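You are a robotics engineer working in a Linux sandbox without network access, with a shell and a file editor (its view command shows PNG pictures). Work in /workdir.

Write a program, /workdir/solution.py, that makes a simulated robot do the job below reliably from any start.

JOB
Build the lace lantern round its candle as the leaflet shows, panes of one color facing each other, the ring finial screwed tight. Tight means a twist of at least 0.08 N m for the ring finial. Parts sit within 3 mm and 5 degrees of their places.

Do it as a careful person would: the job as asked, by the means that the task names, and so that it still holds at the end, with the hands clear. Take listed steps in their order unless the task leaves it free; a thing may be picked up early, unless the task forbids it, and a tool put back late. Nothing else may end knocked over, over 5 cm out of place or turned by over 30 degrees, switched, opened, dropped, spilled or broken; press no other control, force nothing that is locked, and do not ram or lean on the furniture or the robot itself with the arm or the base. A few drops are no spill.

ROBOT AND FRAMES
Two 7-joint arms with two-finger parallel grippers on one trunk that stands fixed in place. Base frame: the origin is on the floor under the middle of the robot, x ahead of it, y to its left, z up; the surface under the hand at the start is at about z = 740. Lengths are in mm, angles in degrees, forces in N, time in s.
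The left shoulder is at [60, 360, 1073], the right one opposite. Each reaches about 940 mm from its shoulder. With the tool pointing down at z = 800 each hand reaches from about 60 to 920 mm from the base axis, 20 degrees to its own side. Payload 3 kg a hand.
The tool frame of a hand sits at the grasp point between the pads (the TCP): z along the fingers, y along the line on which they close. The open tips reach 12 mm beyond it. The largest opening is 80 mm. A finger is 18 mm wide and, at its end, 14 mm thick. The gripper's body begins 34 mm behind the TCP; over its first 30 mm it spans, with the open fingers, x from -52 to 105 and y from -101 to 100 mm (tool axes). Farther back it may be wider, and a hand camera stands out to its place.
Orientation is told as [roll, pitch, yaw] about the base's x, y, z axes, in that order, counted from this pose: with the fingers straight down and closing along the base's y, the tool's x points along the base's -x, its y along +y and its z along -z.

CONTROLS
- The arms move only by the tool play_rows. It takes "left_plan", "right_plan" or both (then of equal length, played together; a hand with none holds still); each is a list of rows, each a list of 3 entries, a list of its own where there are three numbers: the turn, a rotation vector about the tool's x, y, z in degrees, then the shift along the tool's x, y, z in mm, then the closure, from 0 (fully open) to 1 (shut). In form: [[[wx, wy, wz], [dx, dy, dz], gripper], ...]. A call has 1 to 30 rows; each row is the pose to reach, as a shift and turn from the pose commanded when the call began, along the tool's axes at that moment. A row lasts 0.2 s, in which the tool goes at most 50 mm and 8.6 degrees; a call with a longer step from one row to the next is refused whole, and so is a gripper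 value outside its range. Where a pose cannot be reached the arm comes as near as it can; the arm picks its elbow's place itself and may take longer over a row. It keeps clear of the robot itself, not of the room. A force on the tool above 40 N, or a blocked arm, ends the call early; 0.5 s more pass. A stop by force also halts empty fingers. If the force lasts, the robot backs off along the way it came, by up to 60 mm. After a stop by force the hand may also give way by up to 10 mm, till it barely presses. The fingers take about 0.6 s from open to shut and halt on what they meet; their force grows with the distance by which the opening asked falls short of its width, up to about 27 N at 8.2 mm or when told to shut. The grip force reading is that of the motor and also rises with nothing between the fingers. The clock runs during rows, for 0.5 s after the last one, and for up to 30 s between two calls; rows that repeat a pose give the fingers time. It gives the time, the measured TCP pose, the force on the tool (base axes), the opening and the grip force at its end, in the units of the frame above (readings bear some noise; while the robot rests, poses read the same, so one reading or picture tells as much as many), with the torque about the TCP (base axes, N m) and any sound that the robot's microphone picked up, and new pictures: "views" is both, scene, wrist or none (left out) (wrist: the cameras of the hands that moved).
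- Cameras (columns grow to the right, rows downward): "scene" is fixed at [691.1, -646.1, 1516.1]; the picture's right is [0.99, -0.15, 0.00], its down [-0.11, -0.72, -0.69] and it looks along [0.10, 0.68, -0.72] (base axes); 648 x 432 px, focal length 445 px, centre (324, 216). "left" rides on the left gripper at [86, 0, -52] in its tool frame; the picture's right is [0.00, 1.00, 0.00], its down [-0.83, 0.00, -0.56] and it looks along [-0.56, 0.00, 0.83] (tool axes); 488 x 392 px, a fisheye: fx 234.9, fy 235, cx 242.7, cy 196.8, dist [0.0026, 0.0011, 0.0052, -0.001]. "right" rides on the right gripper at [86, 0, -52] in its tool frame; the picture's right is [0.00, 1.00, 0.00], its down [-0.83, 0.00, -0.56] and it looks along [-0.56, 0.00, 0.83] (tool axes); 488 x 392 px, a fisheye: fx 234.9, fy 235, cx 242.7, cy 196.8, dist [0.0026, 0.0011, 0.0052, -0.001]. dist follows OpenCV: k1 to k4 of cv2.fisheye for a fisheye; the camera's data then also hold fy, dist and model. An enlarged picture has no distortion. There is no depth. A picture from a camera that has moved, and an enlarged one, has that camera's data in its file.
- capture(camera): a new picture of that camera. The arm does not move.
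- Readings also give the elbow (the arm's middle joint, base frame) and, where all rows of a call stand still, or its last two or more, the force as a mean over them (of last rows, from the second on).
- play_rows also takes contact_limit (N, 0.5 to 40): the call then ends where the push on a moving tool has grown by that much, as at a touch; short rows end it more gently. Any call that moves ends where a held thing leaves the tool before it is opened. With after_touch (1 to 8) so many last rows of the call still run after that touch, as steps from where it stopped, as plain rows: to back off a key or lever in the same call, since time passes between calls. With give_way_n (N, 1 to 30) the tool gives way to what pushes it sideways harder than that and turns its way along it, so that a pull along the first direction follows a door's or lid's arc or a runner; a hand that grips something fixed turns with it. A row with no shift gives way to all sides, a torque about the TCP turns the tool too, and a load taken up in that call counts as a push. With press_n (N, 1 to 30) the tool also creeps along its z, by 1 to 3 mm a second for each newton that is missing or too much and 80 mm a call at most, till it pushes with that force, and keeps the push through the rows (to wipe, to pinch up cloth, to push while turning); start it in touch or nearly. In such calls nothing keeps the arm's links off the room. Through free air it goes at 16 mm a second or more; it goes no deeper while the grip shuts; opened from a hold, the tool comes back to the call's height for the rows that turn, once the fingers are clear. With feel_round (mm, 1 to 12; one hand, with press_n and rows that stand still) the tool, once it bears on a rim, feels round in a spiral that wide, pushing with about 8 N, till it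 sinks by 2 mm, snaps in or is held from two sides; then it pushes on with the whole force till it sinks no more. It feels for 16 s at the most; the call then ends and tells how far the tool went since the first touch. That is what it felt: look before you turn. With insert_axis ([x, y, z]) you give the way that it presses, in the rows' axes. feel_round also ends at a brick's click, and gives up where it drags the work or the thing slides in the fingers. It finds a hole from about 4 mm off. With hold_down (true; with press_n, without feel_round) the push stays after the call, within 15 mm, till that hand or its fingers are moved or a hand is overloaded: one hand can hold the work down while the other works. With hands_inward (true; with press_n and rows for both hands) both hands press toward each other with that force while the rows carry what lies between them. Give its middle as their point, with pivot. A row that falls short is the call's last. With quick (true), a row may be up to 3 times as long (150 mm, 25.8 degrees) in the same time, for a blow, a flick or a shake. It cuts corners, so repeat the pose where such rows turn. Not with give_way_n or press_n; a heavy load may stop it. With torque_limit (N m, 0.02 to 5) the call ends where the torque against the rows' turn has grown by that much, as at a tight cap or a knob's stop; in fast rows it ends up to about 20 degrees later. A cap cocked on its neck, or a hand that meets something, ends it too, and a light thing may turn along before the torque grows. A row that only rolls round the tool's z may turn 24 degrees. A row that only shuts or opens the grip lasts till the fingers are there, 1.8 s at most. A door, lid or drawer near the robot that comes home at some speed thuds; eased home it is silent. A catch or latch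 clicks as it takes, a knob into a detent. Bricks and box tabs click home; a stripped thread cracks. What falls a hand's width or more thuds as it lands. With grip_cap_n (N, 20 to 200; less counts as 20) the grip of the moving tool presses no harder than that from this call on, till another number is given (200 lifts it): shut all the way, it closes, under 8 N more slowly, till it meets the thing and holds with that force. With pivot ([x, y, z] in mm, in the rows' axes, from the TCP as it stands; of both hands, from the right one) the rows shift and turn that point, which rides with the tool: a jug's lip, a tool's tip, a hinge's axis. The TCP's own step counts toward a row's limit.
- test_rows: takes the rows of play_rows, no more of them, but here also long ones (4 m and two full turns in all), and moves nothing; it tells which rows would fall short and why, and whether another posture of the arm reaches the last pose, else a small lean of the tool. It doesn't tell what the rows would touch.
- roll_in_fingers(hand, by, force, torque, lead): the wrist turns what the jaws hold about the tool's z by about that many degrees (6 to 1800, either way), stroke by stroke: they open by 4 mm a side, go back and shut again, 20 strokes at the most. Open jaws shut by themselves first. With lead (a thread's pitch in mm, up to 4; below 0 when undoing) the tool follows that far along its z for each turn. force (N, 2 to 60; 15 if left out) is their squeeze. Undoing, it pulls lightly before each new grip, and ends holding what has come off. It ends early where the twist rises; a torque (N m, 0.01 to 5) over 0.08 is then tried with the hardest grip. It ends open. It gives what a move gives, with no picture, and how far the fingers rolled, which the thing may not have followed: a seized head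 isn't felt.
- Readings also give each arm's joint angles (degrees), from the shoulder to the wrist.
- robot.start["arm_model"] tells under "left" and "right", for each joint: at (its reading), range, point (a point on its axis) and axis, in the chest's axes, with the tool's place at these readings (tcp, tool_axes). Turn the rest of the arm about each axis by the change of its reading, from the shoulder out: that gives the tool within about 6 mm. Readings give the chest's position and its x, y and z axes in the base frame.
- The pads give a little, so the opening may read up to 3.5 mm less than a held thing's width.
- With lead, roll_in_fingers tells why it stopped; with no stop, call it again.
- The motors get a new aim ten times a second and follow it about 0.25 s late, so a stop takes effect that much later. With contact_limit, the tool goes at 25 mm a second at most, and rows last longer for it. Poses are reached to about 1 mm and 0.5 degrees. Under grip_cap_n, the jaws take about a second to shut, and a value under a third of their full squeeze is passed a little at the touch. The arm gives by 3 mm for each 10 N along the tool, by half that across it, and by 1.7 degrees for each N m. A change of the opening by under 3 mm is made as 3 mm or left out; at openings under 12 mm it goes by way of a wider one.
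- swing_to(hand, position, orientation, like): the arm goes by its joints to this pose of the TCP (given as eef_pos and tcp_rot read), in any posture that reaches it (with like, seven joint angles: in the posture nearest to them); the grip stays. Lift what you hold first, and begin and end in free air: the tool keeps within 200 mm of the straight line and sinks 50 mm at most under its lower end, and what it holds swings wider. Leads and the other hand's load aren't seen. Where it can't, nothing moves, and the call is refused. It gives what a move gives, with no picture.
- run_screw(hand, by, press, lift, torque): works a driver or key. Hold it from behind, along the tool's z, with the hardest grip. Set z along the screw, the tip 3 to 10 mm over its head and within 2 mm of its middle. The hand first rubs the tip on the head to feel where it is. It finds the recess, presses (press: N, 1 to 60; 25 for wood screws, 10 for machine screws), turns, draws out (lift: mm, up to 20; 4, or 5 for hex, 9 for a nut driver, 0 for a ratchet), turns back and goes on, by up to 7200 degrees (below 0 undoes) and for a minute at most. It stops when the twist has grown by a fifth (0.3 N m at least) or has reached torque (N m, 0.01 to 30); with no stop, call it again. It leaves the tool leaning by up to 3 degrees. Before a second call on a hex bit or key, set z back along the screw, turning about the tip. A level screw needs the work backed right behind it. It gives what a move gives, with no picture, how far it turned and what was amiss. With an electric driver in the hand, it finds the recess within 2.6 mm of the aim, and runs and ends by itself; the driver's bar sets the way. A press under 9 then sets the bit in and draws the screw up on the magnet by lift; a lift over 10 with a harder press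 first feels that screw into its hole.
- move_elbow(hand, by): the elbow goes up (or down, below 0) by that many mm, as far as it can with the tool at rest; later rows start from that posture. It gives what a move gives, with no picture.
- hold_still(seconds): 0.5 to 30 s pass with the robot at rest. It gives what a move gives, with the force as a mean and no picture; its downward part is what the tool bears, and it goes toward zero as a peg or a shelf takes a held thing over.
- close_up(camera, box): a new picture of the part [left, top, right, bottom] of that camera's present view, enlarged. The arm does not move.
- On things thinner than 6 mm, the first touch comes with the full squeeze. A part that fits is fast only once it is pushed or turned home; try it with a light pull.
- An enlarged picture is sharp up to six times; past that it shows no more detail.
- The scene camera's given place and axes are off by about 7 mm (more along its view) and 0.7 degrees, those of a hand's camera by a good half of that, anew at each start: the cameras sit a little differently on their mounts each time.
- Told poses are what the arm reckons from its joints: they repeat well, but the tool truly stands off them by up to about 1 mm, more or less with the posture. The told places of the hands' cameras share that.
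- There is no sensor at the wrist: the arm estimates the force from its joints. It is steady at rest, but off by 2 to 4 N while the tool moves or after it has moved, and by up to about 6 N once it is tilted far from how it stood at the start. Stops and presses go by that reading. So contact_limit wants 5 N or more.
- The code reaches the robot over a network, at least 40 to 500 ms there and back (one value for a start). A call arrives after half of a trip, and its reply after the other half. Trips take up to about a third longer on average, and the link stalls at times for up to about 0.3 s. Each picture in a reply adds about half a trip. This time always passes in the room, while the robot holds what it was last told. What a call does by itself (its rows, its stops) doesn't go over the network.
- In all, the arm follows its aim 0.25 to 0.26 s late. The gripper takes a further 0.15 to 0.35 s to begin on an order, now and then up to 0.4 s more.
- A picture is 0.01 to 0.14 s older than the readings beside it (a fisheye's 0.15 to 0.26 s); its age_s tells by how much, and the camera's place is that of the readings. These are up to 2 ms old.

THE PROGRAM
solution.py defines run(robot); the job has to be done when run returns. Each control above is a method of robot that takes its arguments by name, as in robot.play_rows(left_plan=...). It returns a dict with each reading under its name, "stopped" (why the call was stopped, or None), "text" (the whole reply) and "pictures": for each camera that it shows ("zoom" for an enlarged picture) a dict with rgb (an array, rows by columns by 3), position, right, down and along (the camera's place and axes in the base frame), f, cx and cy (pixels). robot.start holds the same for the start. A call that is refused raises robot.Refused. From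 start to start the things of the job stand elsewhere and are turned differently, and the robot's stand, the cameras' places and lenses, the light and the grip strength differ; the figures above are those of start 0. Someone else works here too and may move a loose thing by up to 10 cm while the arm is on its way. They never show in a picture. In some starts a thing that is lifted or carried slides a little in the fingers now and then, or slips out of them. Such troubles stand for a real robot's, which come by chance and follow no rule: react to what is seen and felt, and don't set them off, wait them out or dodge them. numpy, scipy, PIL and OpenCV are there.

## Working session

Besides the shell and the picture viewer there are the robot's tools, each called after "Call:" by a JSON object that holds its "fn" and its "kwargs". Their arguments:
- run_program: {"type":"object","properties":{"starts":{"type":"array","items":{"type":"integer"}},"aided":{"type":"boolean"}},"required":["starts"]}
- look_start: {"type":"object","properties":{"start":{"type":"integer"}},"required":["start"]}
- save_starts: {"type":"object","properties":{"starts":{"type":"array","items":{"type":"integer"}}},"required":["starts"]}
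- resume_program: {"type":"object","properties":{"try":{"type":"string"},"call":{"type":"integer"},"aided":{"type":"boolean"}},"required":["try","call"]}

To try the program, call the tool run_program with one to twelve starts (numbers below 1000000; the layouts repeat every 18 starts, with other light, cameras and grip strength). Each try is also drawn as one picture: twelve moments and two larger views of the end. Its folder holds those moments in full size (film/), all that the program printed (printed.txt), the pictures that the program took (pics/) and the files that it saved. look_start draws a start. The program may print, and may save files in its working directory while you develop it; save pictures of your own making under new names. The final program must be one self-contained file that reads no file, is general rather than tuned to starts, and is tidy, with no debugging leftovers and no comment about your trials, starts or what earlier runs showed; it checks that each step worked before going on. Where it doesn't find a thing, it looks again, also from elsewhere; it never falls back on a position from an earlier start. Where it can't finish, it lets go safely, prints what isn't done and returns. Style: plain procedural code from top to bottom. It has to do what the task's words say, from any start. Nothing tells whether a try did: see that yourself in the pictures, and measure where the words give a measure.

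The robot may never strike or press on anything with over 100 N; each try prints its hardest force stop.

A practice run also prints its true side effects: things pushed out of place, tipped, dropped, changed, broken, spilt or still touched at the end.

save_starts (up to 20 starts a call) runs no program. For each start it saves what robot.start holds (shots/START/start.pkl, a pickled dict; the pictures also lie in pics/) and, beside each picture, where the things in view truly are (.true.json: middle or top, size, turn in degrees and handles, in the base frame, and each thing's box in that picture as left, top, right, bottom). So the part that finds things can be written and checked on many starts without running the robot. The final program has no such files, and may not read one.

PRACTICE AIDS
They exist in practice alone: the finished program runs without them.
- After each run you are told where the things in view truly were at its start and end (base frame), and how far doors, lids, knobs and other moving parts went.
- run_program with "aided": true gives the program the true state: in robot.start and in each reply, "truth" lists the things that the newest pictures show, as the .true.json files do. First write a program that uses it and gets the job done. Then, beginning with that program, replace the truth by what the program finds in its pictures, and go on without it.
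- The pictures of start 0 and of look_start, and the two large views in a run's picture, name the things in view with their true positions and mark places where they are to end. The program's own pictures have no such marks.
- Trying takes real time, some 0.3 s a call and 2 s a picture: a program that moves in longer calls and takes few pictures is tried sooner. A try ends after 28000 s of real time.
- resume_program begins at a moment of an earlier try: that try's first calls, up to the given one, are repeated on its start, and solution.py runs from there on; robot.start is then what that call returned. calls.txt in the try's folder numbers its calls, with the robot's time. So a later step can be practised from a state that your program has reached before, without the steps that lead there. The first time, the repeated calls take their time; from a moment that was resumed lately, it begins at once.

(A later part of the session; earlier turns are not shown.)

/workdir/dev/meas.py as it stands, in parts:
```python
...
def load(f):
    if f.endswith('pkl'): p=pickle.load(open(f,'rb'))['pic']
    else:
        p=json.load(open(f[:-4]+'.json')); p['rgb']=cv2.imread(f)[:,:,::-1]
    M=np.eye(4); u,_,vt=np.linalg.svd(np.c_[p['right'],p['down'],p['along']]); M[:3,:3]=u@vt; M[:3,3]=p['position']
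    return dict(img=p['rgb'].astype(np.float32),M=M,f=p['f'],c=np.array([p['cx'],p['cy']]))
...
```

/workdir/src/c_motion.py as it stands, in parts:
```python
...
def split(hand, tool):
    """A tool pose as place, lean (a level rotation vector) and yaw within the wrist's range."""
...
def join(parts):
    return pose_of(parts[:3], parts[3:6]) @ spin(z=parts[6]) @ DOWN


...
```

Call:
{"fn": "run_program", "kwargs": {"starts": [18,19,20,21,22,23,24,25,26,27,28,29], "aided": true}}

```text
start 18: the program ran to its end; ended at 5 s after 10 calls; force stops 0; side effects: none; picture: runs/007_start18/film.png
truly, at the start (base frame, mm): lantern plinth middle [769.0, -31.0, 750.0], turned -68.0 degrees; candle socket middle [878.0, -217.0, 755.0], turned -27.0 degrees; votive candle middle [789.0, 136.0, 764.0], turned 160.0 degrees; grooved post middle [796.0, 253.0, 814.0], turned -89.0 degrees; grooved post middle [744.0, 252.0, 814.0], turned -89.0 degrees; grooved post middle [692.0, 251.0, 814.0], turned -89.0 degrees; grooved post middle [640.0, 250.0, 814.0], turned -89.0 degrees; pink lace pane middle [765.0, -337.0, 799.0], turned -104.0 degrees; teal lace pane middle [715.0, -325.0, 799.0], turned -104.0 degrees; teal lace pane middle [816.0, -349.0, 799.0], turned -104.0 degrees; pink lace pane middle [866.0, -362.0, 799.0], turned -104.0 degrees; crown frame middle [639.0, 104.0, 749.0], turned -74.0 degrees; lantern roof middle [686.0, -206.0, 770.0], turned -82.0 degrees; ring finial middle [607.0, -38.0, 747.0], turned -113.0 degrees; post stand middle [718.0, 252.0, 751.0], turned 1.0 degrees; purple satin spool middle [535.0, 544.0, 774.0], turned 11.0 degrees
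truly, at the end (base frame, mm): lantern plinth middle [769.0, -31.0, 750.0], turned -68.0 degrees; candle socket middle [878.0, -217.0, 755.0], turned -27.0 degrees; votive candle middle [789.0, 136.0, 764.0], turned 160.0 degrees; grooved post middle [796.0, 253.0, 814.0], turned -89.0 degrees; grooved post middle [744.0, 252.0, 814.0], turned -89.0 degrees; grooved post middle [692.0, 251.0, 814.0], turned -89.0 degrees; grooved post middle [640.0, 250.0, 814.0], turned -89.0 degrees; pink lace pane middle [765.0, -337.0, 799.0], turned -104.0 degrees; teal lace pane middle [715.0, -325.0, 799.0], turned -104.0 degrees; teal lace pane middle [816.0, -349.0, 799.0], turned -104.0 degrees; pink lace pane middle [866.0, -362.0, 799.0], turned -104.0 degrees; crown frame middle [639.0, 104.0, 749.0], turned -74.0 degrees; lantern roof middle [686.0, -206.0, 770.0], turned -82.0 degrees; ring finial middle [607.0, -38.0, 747.0], turned -113.0 degrees; post stand middle [718.0, 252.0, 751.0], turned 1.0 degrees; pane stand middle [793.0, -344.0, 750.0], turned -14.0 degrees
None
[14.0, 13.6]

start 19: the program ran to its end; ended at 5 s after 10 calls; force stops 0; side effects: none; picture: runs/007_start19/film.png
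truly, at the start (base frame, mm): lantern plinth middle [782.0, -78.0, 750.0], turned -79.0 degrees; candle socket middle [847.0, -219.0, 755.0], turned -72.0 degrees; votive candle middle [900.0, 195.0, 764.0], turned 59.0 degrees; grooved post middle [705.0, 131.0, 814.0], turned -111.0 degrees; grooved post middle [656.0, 149.0, 814.0], turned -111.0 degrees; grooved post middle [608.0, 168.0, 814.0], turned -111.0 degrees; grooved post middle [559.0, 187.0, 814.0], turned -111.0 degrees; pink lace pane middle [743.0, -420.0, 799.0], turned -77.0 degrees; teal lace pane middle [692.0, -431.0, 799.0], turned -77.0 degrees; teal lace pane middle [794.0, -408.0, 799.0], turned -77.0 degrees; pink lace pane middle [844.0, -396.0, 799.0], turned -77.0 degrees; crown frame middle [639.0, 34.0, 749.0], turned -74.0 degrees; lantern roof middle [692.0, -282.0, 770.0], turned -83.0 degrees; ring finial middle [812.0, 114.0, 747.0], turned -16.0 degrees; post stand middle [632.0, 159.0, 751.0], turned -21.0 degrees; pane stand middle [771.0, -413.0, 750.0], turned 13.0 degrees
truly, at the end (base frame, mm): lantern plinth middle [782.0, -78.0, 750.0], turned -79.0 degrees; candle socket middle [847.0, -219.0, 755.0], turned -72.0 degrees; votive candle middle [900.0, 195.0, 764.0], turned 59.0 degrees; grooved post middle [705.0, 131.0, 814.0], turned -111.0 degrees; grooved post middle [656.0, 149.0, 814.0], turned -111.0 degrees; grooved post middle [608.0, 168.0, 814.0], turned -111.0 degrees; grooved post middle [559.0, 187.0, 814.0], turned -111.0 degrees; pink lace pane middle [743.0, -420.0, 799.0], turned -77.0 degrees; teal lace pane middle [692.0, -431.0, 799.0], turned -77.0 degrees; teal lace pane middle [794.0, -408.0, 799.0], turned -77.0 degrees; pink lace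 pane middle [844.0, -396.0, 799.0], turned -77.0 degrees; crown frame middle [639.0, 34.0, 749.0], turned -74.0 degrees; lantern roof middle [692.0, -282.0, 770.0], turned -83.0 degrees; ring finial middle [812.0, 114.0, 747.0], turned -16.0 degrees; post stand middle [632.0, 159.0, 751.0], turned -21.0 degrees; pane stand middle [771.0, -413.0, 750.0], turned 13.0 degrees
None
[14.0, 14.0]

start 20: the program ran to its end; ended at 7 s after 10 calls; force stops 0; side effects: none; picture: runs/007_start20/film.png
truly, at the start (base frame, mm): lantern plinth middle [791.0, -119.0, 750.0], turned -111.0 degrees; candle socket middle [879.0, -254.0, 755.0], turned -59.0 degrees; votive candle middle [810.0, 133.0, 764.0], turned -31.0 degrees; grooved post middle [775.0, 226.0, 814.0], turned -84.0 degrees; grooved post middle [723.0, 220.0, 814.0], turned -84.0 degrees; grooved post middle [672.0, 215.0, 814.0], turned -84.0 degrees; grooved post middle [620.0, 209.0, 814.0], turned -84.0 degrees; pink lace pane middle [759.0, -415.0, 799.0], turned -85.0 degrees; teal lace pane middle [707.0, -420.0, 799.0], turned -85.0 degrees; teal lace pane middle [810.0, -410.0, 799.0], turned -85.0 degrees; pink lace pane middle [862.0, -406.0, 799.0], turned -85.0 degrees; crown frame middle [639.0, 34.0, 749.0], turned -74.0 degrees; lantern roof middle [686.0, -275.0, 770.0], turned -86.0 degrees; ring finial middle [603.0, -126.0, 747.0], turned -114.0 degrees; post stand middle [697.0, 218.0, 751.0], turned 6.0 degrees; purple satin spool middle [535.0, 473.0, 774.0], turned 11.0 degrees
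truly, at the end (base frame, mm): lantern plinth middle [791.0, -119.0, 750.0], turned -111.0 degrees; candle socket middle [879.0, -254.0, 755.0], turned -59.0 degrees; votive candle middle [810.0, 133.0, 764.0], turned -31.0 degrees; grooved post middle [775.0, 226.0, 814.0], turned -84.0 degrees; grooved post middle [723.0, 220.0, 814.0], turned -84.0 degrees; grooved post middle [672.0, 215.0, 814.0], turned -84.0 degrees; grooved post middle [620.0, 209.0, 814.0], turned -84.0 degrees; pink lace pane middle [759.0, -415.0, 799.0], turned -85.0 degrees; teal lace pane middle [707.0, -420.0, 799.0], turned -85.0 degrees; teal lace pane middle [810.0, -410.0, 799.0], turned -85.0 degrees; pink lace pane middle [862.0, -406.0, 799.0], turned -85.0 degrees; crown frame middle [639.0, 34.0, 749.0], turned -74.0 degrees; lantern roof middle [686.0, -275.0, 770.0], turned -86.0 degrees; ring finial middle [603.0, -126.0, 747.0], turned -114.0 degrees; post stand middle [697.0, 218.0, 751.0], turned 6.0 degrees; pane stand middle [787.0, -413.0, 750.0], turned 5.0 degrees
None
[13.7, 13.7]

start 21: the program ran to its end; ended at 6 s after 10 calls; force stops 0; side effects: none; picture: runs/007_start21/film.png
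truly, at the start (base frame, mm): lantern plinth middle [767.0, -117.0, 750.0], turned -47.0 degrees; candle socket middle [851.0, -227.0, 755.0], turned 78.0 degrees; votive candle middle [792.0, 133.0, 764.0], turned 34.0 degrees; grooved post middle [735.0, 186.0, 814.0], turned -65.0 degrees; grooved post middle [688.0, 164.0, 814.0], turned -65.0 degrees; grooved post middle [640.0, 142.0, 814.0], turned -65.0 degrees; grooved post middle [593.0, 120.0, 814.0], turned -65.0 degrees; pink lace pane middle [783.0, -421.0, 799.0], turned -54.0 degrees; teal lace pane middle [741.0, -451.0, 799.0], turned -54.0 degrees; teal lace pane middle [825.0, -390.0, 799.0], turned -54.0 degrees; pink lace pane middle [867.0, -359.0, 799.0], turned -54.0 degrees; crown frame middle [663.0, 42.0, 749.0], turned -43.0 degrees; lantern roof middle [693.0, -276.0, 770.0], turned -63.0 degrees; ring finial middle [610.0, -173.0, 747.0], turned -22.0 degrees; post stand middle [664.0, 153.0, 751.0], turned 25.0 degrees; purple satin spool middle [535.0, 473.0, 774.0], turned 11.0 degrees
truly, at the end (base frame, mm): lantern plinth middle [767.0, -117.0, 750.0], turned -47.0 degrees; candle socket middle [851.0, -227.0, 755.0], turned 78.0 degrees; votive candle middle [792.0, 133.0, 764.0], turned 34.0 degrees; grooved post middle [735.0, 186.0, 814.0], turned -65.0 degrees; grooved post middle [688.0, 164.0, 814.0], turned -65.0 degrees; grooved post middle [640.0, 142.0, 814.0], turned -65.0 degrees; grooved post middle [593.0, 120.0, 814.0], turned -65.0 degrees; pink lace pane middle [783.0, -421.0, 799.0], turned -54.0 degrees; teal lace pane middle [741.0, -451.0, 799.0], turned -54.0 degrees; teal lace pane middle [825.0, -390.0, 799.0], turned -54.0 degrees; pink lace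 pane middle [867.0, -359.0, 799.0], turned -54.0 degrees; crown frame middle [663.0, 42.0, 749.0], turned -43.0 degrees; lantern roof middle [693.0, -276.0, 770.0], turned -63.0 degrees; ring finial middle [610.0, -173.0, 747.0], turned -22.0 degrees; post stand middle [664.0, 153.0, 751.0], turned 25.0 degrees; pane stand middle [806.0, -404.0, 750.0], turned 36.0 degrees
None
[13.5, 14.3]

start 22: the program ran to its end; ended at 5 s after 10 calls; force stops 0; side effects: none; picture: runs/007_start22/film.png
truly, at the start (base frame, mm): lantern plinth middle [800.0, -132.0, 750.0], turned -97.0 degrees; candle socket middle [874.0, -278.0, 755.0], turned 177.0 degrees; votive candle middle [790.0, 99.0, 764.0], turned 23.0 degrees; grooved post middle [754.0, 195.0, 814.0], turned -85.0 degrees; grooved post middle [702.0, 190.0, 814.0], turned -85.0 degrees; grooved post middle [650.0, 186.0, 814.0], turned -85.0 degrees; grooved post middle [598.0, 181.0, 814.0], turned -85.0 degrees; pink lace pane middle [754.0, -419.0, 799.0], turned -82.0 degrees; teal lace pane middle [703.0, -425.0, 799.0], turned -82.0 degrees; teal lace pane middle [806.0, -412.0, 799.0], turned -82.0 degrees; pink lace pane middle [858.0, -405.0, 799.0], turned -82.0 degrees; crown frame middle [635.0, 57.0, 749.0], turned -57.0 degrees; lantern roof middle [686.0, -256.0, 770.0], turned -88.0 degrees; ring finial middle [632.0, -142.0, 747.0], turned 64.0 degrees; post stand middle [676.0, 188.0, 751.0], turned 5.0 degrees; pane stand middle [783.0, -415.0, 750.0], turned 8.0 degrees
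truly, at the end (base frame, mm): lantern plinth middle [800.0, -132.0, 750.0], turned -97.0 degrees; candle socket middle [874.0, -278.0, 755.0], turned 177.0 degrees; votive candle middle [790.0, 99.0, 764.0], turned 23.0 degrees; grooved post middle [754.0, 195.0, 814.0], turned -85.0 degrees; grooved post middle [702.0, 190.0, 814.0], turned -85.0 degrees; grooved post middle [650.0, 186.0, 814.0], turned -85.0 degrees; grooved post middle [598.0, 181.0, 814.0], turned -85.0 degrees; pink lace pane middle [754.0, -419.0, 799.0], turned -82.0 degrees; teal lace pane middle [703.0, -425.0, 799.0], turned -82.0 degrees; teal lace pane middle [806.0, -412.0, 799.0], turned -82.0 degrees; pink lace pane middle [858.0, -405.0, 799.0], turned -82.0 degrees; crown frame middle [635.0, 57.0, 749.0], turned -57.0 degrees; lantern roof middle [686.0, -256.0, 770.0], turned -88.0 degrees; ring finial middle [632.0, -142.0, 747.0], turned 64.0 degrees; post stand middle [676.0, 188.0, 751.0], turned 5.0 degrees; pane stand middle [783.0, -415.0, 750.0], turned 8.0 degrees
None
[13.8, 13.8]

start 23: the program ran to its end; ended at 6 s after 10 calls; force stops 0; side effects: none; picture: runs/007_start23/film.png
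truly, at the start (base frame, mm): lantern plinth middle [780.0, 19.0, 750.0], turned -44.0 degrees; candle socket middle [922.0, -137.0, 755.0], turned 11.0 degrees; votive candle middle [786.0, 236.0, 764.0], turned -64.0 degrees; grooved post middle [749.0, 353.0, 814.0], turned -84.0 degrees; grooved post middle [697.0, 348.0, 814.0], turned -84.0 degrees; grooved post middle [645.0, 342.0, 814.0], turned -84.0 degrees; grooved post middle [593.0, 337.0, 814.0], turned -84.0 degrees; pink lace pane middle [811.0, -268.0, 799.0], turned -111.0 degrees; teal lace pane middle [762.0, -249.0, 799.0], turned -111.0 degrees; teal lace pane middle [859.0, -287.0, 799.0], turned -111.0 degrees; pink lace pane middle [908.0, -305.0, 799.0], turned -111.0 degrees; crown frame middle [647.0, 168.0, 749.0], turned -96.0 degrees; lantern roof middle [701.0, -84.0, 770.0], turned -46.0 degrees; ring finial middle [611.0, -30.0, 747.0], turned -93.0 degrees; pane stand middle [837.0, -278.0, 750.0], turned -21.0 degrees; post stand middle [671.0, 345.0, 751.0], turned 6.0 degrees
truly, at the end (base frame, mm): lantern plinth middle [780.0, 19.0, 750.0], turned -44.0 degrees; candle socket middle [922.0, -137.0, 755.0], turned 11.0 degrees; votive candle middle [786.0, 236.0, 764.0], turned -64.0 degrees; grooved post middle [749.0, 353.0, 814.0], turned -84.0 degrees; grooved post middle [697.0, 348.0, 814.0], turned -84.0 degrees; grooved post middle [645.0, 342.0, 814.0], turned -84.0 degrees; grooved post middle [593.0, 337.0, 814.0], turned -84.0 degrees; pink lace pane middle [811.0, -268.0, 799.0], turned -111.0 degrees; teal lace pane middle [762.0, -249.0, 799.0], turned -111.0 degrees; teal lace pane middle [859.0, -287.0, 799.0], turned -111.0 degrees; pink lace pane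 middle [908.0, -305.0, 799.0], turned -111.0 degrees; crown frame middle [647.0, 168.0, 749.0], turned -96.0 degrees; lantern roof middle [701.0, -84.0, 770.0], turned -46.0 degrees; ring finial middle [611.0, -30.0, 747.0], turned -93.0 degrees; post stand middle [671.0, 345.0, 751.0], turned 6.0 degrees; pane stand middle [837.0, -278.0, 750.0], turned -21.0 degrees
None
[14.4, 13.4]

start 24: the program ran to its end; ended at 7 s after 10 calls; force stops 0; side effects: none; picture: runs/007_start24/film.png
truly, at the start (base frame, mm): lantern plinth middle [752.0, -44.0, 750.0], turned -67.0 degrees; candle socket middle [838.0, -146.0, 755.0], turned -66.0 degrees; votive candle middle [780.0, 257.0, 764.0], turned 169.0 degrees; grooved post middle [734.0, 190.0, 814.0], turned -102.0 degrees; grooved post middle [683.0, 201.0, 814.0], turned -102.0 degrees; grooved post middle [632.0, 211.0, 814.0], turned -102.0 degrees; grooved post middle [581.0, 222.0, 814.0], turned -102.0 degrees; pink lace pane middle [793.0, -327.0, 799.0], turned -104.0 degrees; teal lace pane middle [742.0, -314.0, 799.0], turned -104.0 degrees; teal lace pane middle [843.0, -339.0, 799.0], turned -104.0 degrees; pink lace pane middle [894.0, -351.0, 799.0], turned -104.0 degrees; crown frame middle [639.0, 104.0, 749.0], turned -74.0 degrees; lantern roof middle [672.0, -175.0, 770.0], turned -49.0 degrees; ring finial middle [794.0, 130.0, 747.0], turned -122.0 degrees; post stand middle [657.0, 206.0, 751.0], turned -12.0 degrees; purple satin spool middle [535.0, 544.0, 774.0], turned 11.0 degrees
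truly, at the end (base frame, mm): lantern plinth middle [752.0, -44.0, 750.0], turned -67.0 degrees; candle socket middle [838.0, -146.0, 755.0], turned -66.0 degrees; votive candle middle [780.0, 257.0, 764.0], turned 169.0 degrees; grooved post middle [734.0, 190.0, 814.0], turned -102.0 degrees; grooved post middle [683.0, 201.0, 814.0], turned -102.0 degrees; grooved post middle [632.0, 211.0, 814.0], turned -102.0 degrees; grooved post middle [581.0, 222.0, 814.0], turned -102.0 degrees; pink lace pane middle [793.0, -327.0, 799.0], turned -104.0 degrees; teal lace pane middle [742.0, -314.0, 799.0], turned -104.0 degrees; teal lace pane middle [843.0, -339.0, 799.0], turned -104.0 degrees; pink lace pane middle [894.0, -351.0, 799.0], turned -104.0 degrees; crown frame middle [639.0, 104.0, 749.0], turned -74.0 degrees; lantern roof middle [672.0, -175.0, 770.0], turned -49.0 degrees; ring finial middle [794.0, 130.0, 747.0], turned -122.0 degrees; post stand middle [657.0, 206.0, 751.0], turned -12.0 degrees; pane stand middle [821.0, -333.0, 750.0], turned -14.0 degrees
None
[13.9, 13.8]

start 25: the program ran to its end; ended at 8 s after 10 calls; force stops 0; side effects: none; picture: runs/007_start25/film.png
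truly, at the start (base frame, mm): lantern plinth middle [758.0, -46.0, 750.0], turned -61.0 degrees; candle socket middle [822.0, -157.0, 755.0], turned -50.0 degrees; votive candle middle [823.0, 190.0, 764.0], turned 42.0 degrees; grooved post middle [733.0, 261.0, 814.0], turned -114.0 degrees; grooved post middle [686.0, 282.0, 814.0], turned -114.0 degrees; grooved post middle [638.0, 304.0, 814.0], turned -114.0 degrees; grooved post middle [591.0, 325.0, 814.0], turned -114.0 degrees; pink lace pane middle [741.0, -350.0, 799.0], turned -79.0 degrees; teal lace pane middle [690.0, -360.0, 799.0], turned -79.0 degrees; teal lace pane middle [792.0, -340.0, 799.0], turned -79.0 degrees; pink lace pane middle [843.0, -330.0, 799.0], turned -79.0 degrees; crown frame middle [652.0, 80.0, 749.0], turned -51.0 degrees; lantern roof middle [692.0, -211.0, 770.0], turned -83.0 degrees; ring finial middle [596.0, -26.0, 747.0], turned -48.0 degrees; post stand middle [662.0, 293.0, 751.0], turned -24.0 degrees; pane stand middle [769.0, -344.0, 750.0], turned 11.0 degrees
truly, at the end (base frame, mm): lantern plinth middle [758.0, -46.0, 750.0], turned -61.0 degrees; candle socket middle [822.0, -157.0, 755.0], turned -50.0 degrees; votive candle middle [823.0, 190.0, 764.0], turned 42.0 degrees; grooved post middle [733.0, 261.0, 814.0], turned -114.0 degrees; grooved post middle [686.0, 282.0, 814.0], turned -114.0 degrees; grooved post middle [638.0, 304.0, 814.0], turned -114.0 degrees; grooved post middle [591.0, 325.0, 814.0], turned -114.0 degrees; pink lace pane middle [741.0, -350.0, 799.0], turned -79.0 degrees; teal lace pane middle [690.0, -360.0, 799.0], turned -79.0 degrees; teal lace pane middle [792.0, -340.0, 799.0], turned -79.0 degrees; pink lace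 pane middle [843.0, -330.0, 799.0], turned -79.0 degrees; crown frame middle [652.0, 80.0, 749.0], turned -51.0 degrees; lantern roof middle [692.0, -211.0, 770.0], turned -83.0 degrees; ring finial middle [596.0, -26.0, 747.0], turned -48.0 degrees; post stand middle [662.0, 293.0, 751.0], turned -24.0 degrees; pane stand middle [769.0, -344.0, 750.0], turned 11.0 degrees
None
[14.3, 14.0]

start 26: the program ran to its end; ended at 6 s after 10 calls; force stops 0; side effects: none; picture: runs/007_start26/film.png
truly, at the start (base frame, mm): lantern plinth middle [756.0, 1.0, 750.0], turned -102.0 degrees; candle socket middle [814.0, -153.0, 755.0], turned -50.0 degrees; votive candle middle [757.0, 220.0, 764.0], turned 76.0 degrees; grooved post middle [725.0, 343.0, 814.0], turned -71.0 degrees; grooved post middle [675.0, 327.0, 814.0], turned -71.0 degrees; grooved post middle [626.0, 310.0, 814.0], turned -71.0 degrees; grooved post middle [577.0, 293.0, 814.0], turned -71.0 degrees; pink lace pane middle [705.0, -314.0, 799.0], turned -79.0 degrees; teal lace pane middle [654.0, -324.0, 799.0], turned -79.0 degrees; teal lace pane middle [756.0, -304.0, 799.0], turned -79.0 degrees; pink lace pane middle [807.0, -294.0, 799.0], turned -79.0 degrees; crown frame middle [610.0, 148.0, 749.0], turned -85.0 degrees; lantern roof middle [627.0, -116.0, 770.0], turned 23.0 degrees; ring finial middle [581.0, -14.0, 747.0], turned -25.0 degrees; green satin spool middle [479.0, 685.0, 774.0], turned 11.0 degrees; red satin spool middle [489.0, 632.0, 774.0], turned -169.0 degrees
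truly, at the end (base frame, mm): lantern plinth middle [756.0, 1.0, 750.0], turned -102.0 degrees; candle socket middle [814.0, -153.0, 755.0], turned -50.0 degrees; votive candle middle [757.0, 220.0, 764.0], turned 76.0 degrees; grooved post middle [725.0, 343.0, 814.0], turned -71.0 degrees; grooved post middle [675.0, 327.0, 814.0], turned -71.0 degrees; grooved post middle [626.0, 310.0, 814.0], turned -71.0 degrees; grooved post middle [577.0, 293.0, 814.0], turned -71.0 degrees; pink lace pane middle [705.0, -314.0, 799.0], turned -79.0 degrees; teal lace pane middle [654.0, -324.0, 799.0], turned -79.0 degrees; teal lace pane middle [756.0, -304.0, 799.0], turned -79.0 degrees; pink lace pane middle [807.0, -294.0, 799.0], turned -79.0 degrees; crown frame middle [610.0, 148.0, 749.0], turned -85.0 degrees; lantern roof middle [627.0, -116.0, 770.0], turned 23.0 degrees; ring finial middle [581.0, -14.0, 747.0], turned -25.0 degrees; pane stand middle [733.0, -309.0, 750.0], turned 11.0 degrees; post stand middle [651.0, 318.0, 751.0], turned 19.0 degrees
None
[13.8, 13.8]

start 27: the program ran to its end; ended at 6 s after 10 calls; force stops 0; side effects: none; picture: runs/007_start27/film.png
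truly, at the start (base frame, mm): lantern plinth middle [769.0, -80.0, 750.0], turned -73.0 degrees; candle socket middle [882.0, -280.0, 755.0], turned 131.0 degrees; votive candle middle [862.0, 236.0, 764.0], turned 6.0 degrees; grooved post middle [739.0, 267.0, 814.0], turned -40.0 degrees; grooved post middle [705.0, 227.0, 814.0], turned -40.0 degrees; grooved post middle [671.0, 188.0, 814.0], turned -40.0 degrees; grooved post middle [637.0, 148.0, 814.0], turned -40.0 degrees; pink lace pane middle [741.0, -420.0, 799.0], turned -79.0 degrees; teal lace pane middle [690.0, -430.0, 799.0], turned -79.0 degrees; teal lace pane middle [792.0, -410.0, 799.0], turned -79.0 degrees; pink lace pane middle [843.0, -400.0, 799.0], turned -79.0 degrees; crown frame middle [657.0, 51.0, 749.0], turned -65.0 degrees; lantern roof middle [685.0, -259.0, 770.0], turned -75.0 degrees; ring finial middle [603.0, -65.0, 747.0], turned 158.0 degrees; green satin spool middle [514.0, 579.0, 774.0], turned 11.0 degrees; red satin spool middle [525.0, 526.0, 774.0], turned -169.0 degrees
truly, at the end (base frame, mm): lantern plinth middle [769.0, -80.0, 750.0], turned -73.0 degrees; candle socket middle [882.0, -280.0, 755.0], turned 131.0 degrees; votive candle middle [862.0, 236.0, 764.0], turned 6.0 degrees; grooved post middle [739.0, 267.0, 814.0], turned -40.0 degrees; grooved post middle [705.0, 227.0, 814.0], turned -40.0 degrees; grooved post middle [671.0, 188.0, 814.0], turned -40.0 degrees; grooved post middle [637.0, 148.0, 814.0], turned -40.0 degrees; pink lace pane middle [741.0, -420.0, 799.0], turned -79.0 degrees; teal lace pane middle [690.0, -430.0, 799.0], turned -79.0 degrees; teal lace pane middle [792.0, -410.0, 799.0], turned -79.0 degrees; pink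 lace pane middle [843.0, -400.0, 799.0], turned -79.0 degrees; crown frame middle [657.0, 51.0, 749.0], turned -65.0 degrees; lantern roof middle [685.0, -259.0, 770.0], turned -75.0 degrees; ring finial middle [603.0, -65.0, 747.0], turned 158.0 degrees; post stand middle [688.0, 207.0, 751.0], turned 50.0 degrees; pane stand middle [769.0, -415.0, 750.0], turned 11.0 degrees
None
[14.2, 14.3]

start 28: the program ran to its end; ended at 4 s after 10 calls; force stops 0; side effects: none; picture: runs/007_start28/film.png
truly, at the start (base frame, mm): lantern plinth middle [789.0, -11.0, 750.0], turned -99.0 degrees; candle socket middle [863.0, -146.0, 755.0], turned 95.0 degrees; votive candle middle [828.0, 213.0, 764.0], turned -126.0 degrees; grooved post middle [722.0, 307.0, 814.0], turned -62.0 degrees; grooved post middle [676.0, 282.0, 814.0], turned -62.0 degrees; grooved post middle [630.0, 258.0, 814.0], turned -62.0 degrees; grooved post middle [584.0, 234.0, 814.0], turned -62.0 degrees; pink lace pane middle [787.0, -324.0, 799.0], turned -94.0 degrees; teal lace pane middle [735.0, -320.0, 799.0], turned -94.0 degrees; teal lace pane middle [839.0, -328.0, 799.0], turned -94.0 degrees; pink lace pane middle [890.0, -331.0, 799.0], turned -94.0 degrees; crown frame middle [672.0, 120.0, 749.0], turned -72.0 degrees; lantern roof middle [713.0, -175.0, 770.0], turned -96.0 degrees; ring finial middle [607.0, -68.0, 747.0], turned -96.0 degrees; pane stand middle [815.0, -326.0, 750.0], turned -4.0 degrees; post stand middle [653.0, 270.0, 751.0], turned 28.0 degrees
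truly, at the end (base frame, mm): lantern plinth middle [789.0, -11.0, 750.0], turned -99.0 degrees; candle socket middle [863.0, -146.0, 755.0], turned 95.0 degrees; votive candle middle [828.0, 213.0, 764.0], turned -126.0 degrees; grooved post middle [722.0, 307.0, 814.0], turned -62.0 degrees; grooved post middle [676.0, 282.0, 814.0], turned -62.0 degrees; grooved post middle [630.0, 258.0, 814.0], turned -62.0 degrees; grooved post middle [584.0, 234.0, 814.0], turned -62.0 degrees; pink lace pane middle [787.0, -324.0, 799.0], turned -94.0 degrees; teal lace pane middle [735.0, -320.0, 799.0], turned -94.0 degrees; teal lace pane middle [839.0, -328.0, 799.0], turned -94.0 degrees; pink lace pane middle [890.0, -331.0, 799.0], turned -94.0 degrees; crown frame middle [672.0, 120.0, 749.0], turned -72.0 degrees; lantern roof middle [713.0, -175.0, 770.0], turned -96.0 degrees; ring finial middle [607.0, -68.0, 747.0], turned -96.0 degrees; post stand middle [653.0, 270.0, 751.0], turned 28.0 degrees; pane stand middle [815.0, -326.0, 750.0], turned -4.0 degrees
None
[13.9, 13.6]

start 29: the program ran to its end; ended at 4 s after 10 calls; force stops 0; side effects: none; picture: runs/007_start29/film.png
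truly, at the start (base frame, mm): lantern plinth middle [781.0, -76.0, 750.0], turned -99.0 degrees; candle socket middle [877.0, -278.0, 755.0], turned -97.0 degrees; votive candle middle [931.0, 212.0, 764.0], turned -78.0 degrees; grooved post middle [768.0, 141.0, 814.0], turned -98.0 degrees; grooved post middle [716.0, 148.0, 814.0], turned -98.0 degrees; grooved post middle [665.0, 154.0, 814.0], turned -98.0 degrees; grooved post middle [613.0, 161.0, 814.0], turned -98.0 degrees; pink lace pane middle [761.0, -413.0, 799.0], turned -93.0 degrees; teal lace pane middle [709.0, -411.0, 799.0], turned -93.0 degrees; teal lace pane middle [813.0, -416.0, 799.0], turned -93.0 degrees; pink lace pane middle [865.0, -418.0, 799.0], turned -93.0 degrees; crown frame middle [639.0, 34.0, 749.0], turned -74.0 degrees; lantern roof middle [656.0, -276.0, 770.0], turned 179.0 degrees; ring finial middle [605.0, -138.0, 747.0], turned -5.0 degrees; pane stand middle [790.0, -414.0, 750.0], turned -3.0 degrees; post stand middle [690.0, 151.0, 751.0], turned -8.0 degrees
truly, at the end (base frame, mm): lantern plinth middle [781.0, -76.0, 750.0], turned -99.0 degrees; candle socket middle [877.0, -278.0, 755.0], turned -97.0 degrees; votive candle middle [931.0, 212.0, 764.0], turned -78.0 degrees; grooved post middle [768.0, 141.0, 814.0], turned -98.0 degrees; grooved post middle [716.0, 148.0, 814.0], turned -98.0 degrees; grooved post middle [665.0, 154.0, 814.0], turned -98.0 degrees; grooved post middle [613.0, 161.0, 814.0], turned -98.0 degrees; pink lace pane middle [761.0, -413.0, 799.0], turned -93.0 degrees; teal lace pane middle [709.0, -411.0, 799.0], turned -93.0 degrees; teal lace pane middle [813.0, -416.0, 799.0], turned -93.0 degrees; pink lace pane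 middle [865.0, -418.0, 799.0], turned -93.0 degrees; crown frame middle [639.0, 34.0, 749.0], turned -74.0 degrees; lantern roof middle [656.0, -276.0, 770.0], turned 179.0 degrees; ring finial middle [605.0, -138.0, 747.0], turned -5.0 degrees; post stand middle [690.0, 151.0, 751.0], turned -8.0 degrees; pane stand middle [790.0, -414.0, 750.0], turned -3.0 degrees
None
[13.8, 14.0]
```

```bash
cd /workdir; cat > dev/mont.py <<'E'
import sys,pickle,cv2,numpy as np
def mont(ims,cols,out,scale=1):
    h=max(i.shape[0] for i in ims); w=max(i.shape[1] for i in ims)
    rows=(len(ims)+cols-1)//cols
    M=np.zeros((rows*h,cols*w,3),np.uint8)
    for k,i in enumerate(ims): M[k//cols*h:k//cols*h+i.shape[0],k%cols*w:k%cols*w+i.shape[1]]=i
    if scale!=1: M=cv2.resize(M,None,fx=scale,fy=scale,interpolation=cv2.INTER_AREA)
    cv2.imwrite(out,M)
if __name__=='__main__':
    cols=int(sys.argv[1]); ims=[]
    for f in sys.argv[2:]:
        if f.endswith('pkl'):
            d=pickle.load(open(f,'rb')); im=(d['pic']['rgb'] if 'pic' in d else d['image'])[:,:,::-1].copy()
        else: im=cv2.imread(f)
        cv2.putText(im,'/'.join(f.split('/')[-2:])[:-4],(4,14),0,.45,(0,255,255),1); ims.append(im)
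    mont(ims,cols,'/workdir/pics/m.png',min(1,1600/(cols*ims[0].shape[1])))
E
python3 dev/mont.py 4 runs/007_start{18,19,21,23,27,29}/v*survey*
```

```text
(no output)
```

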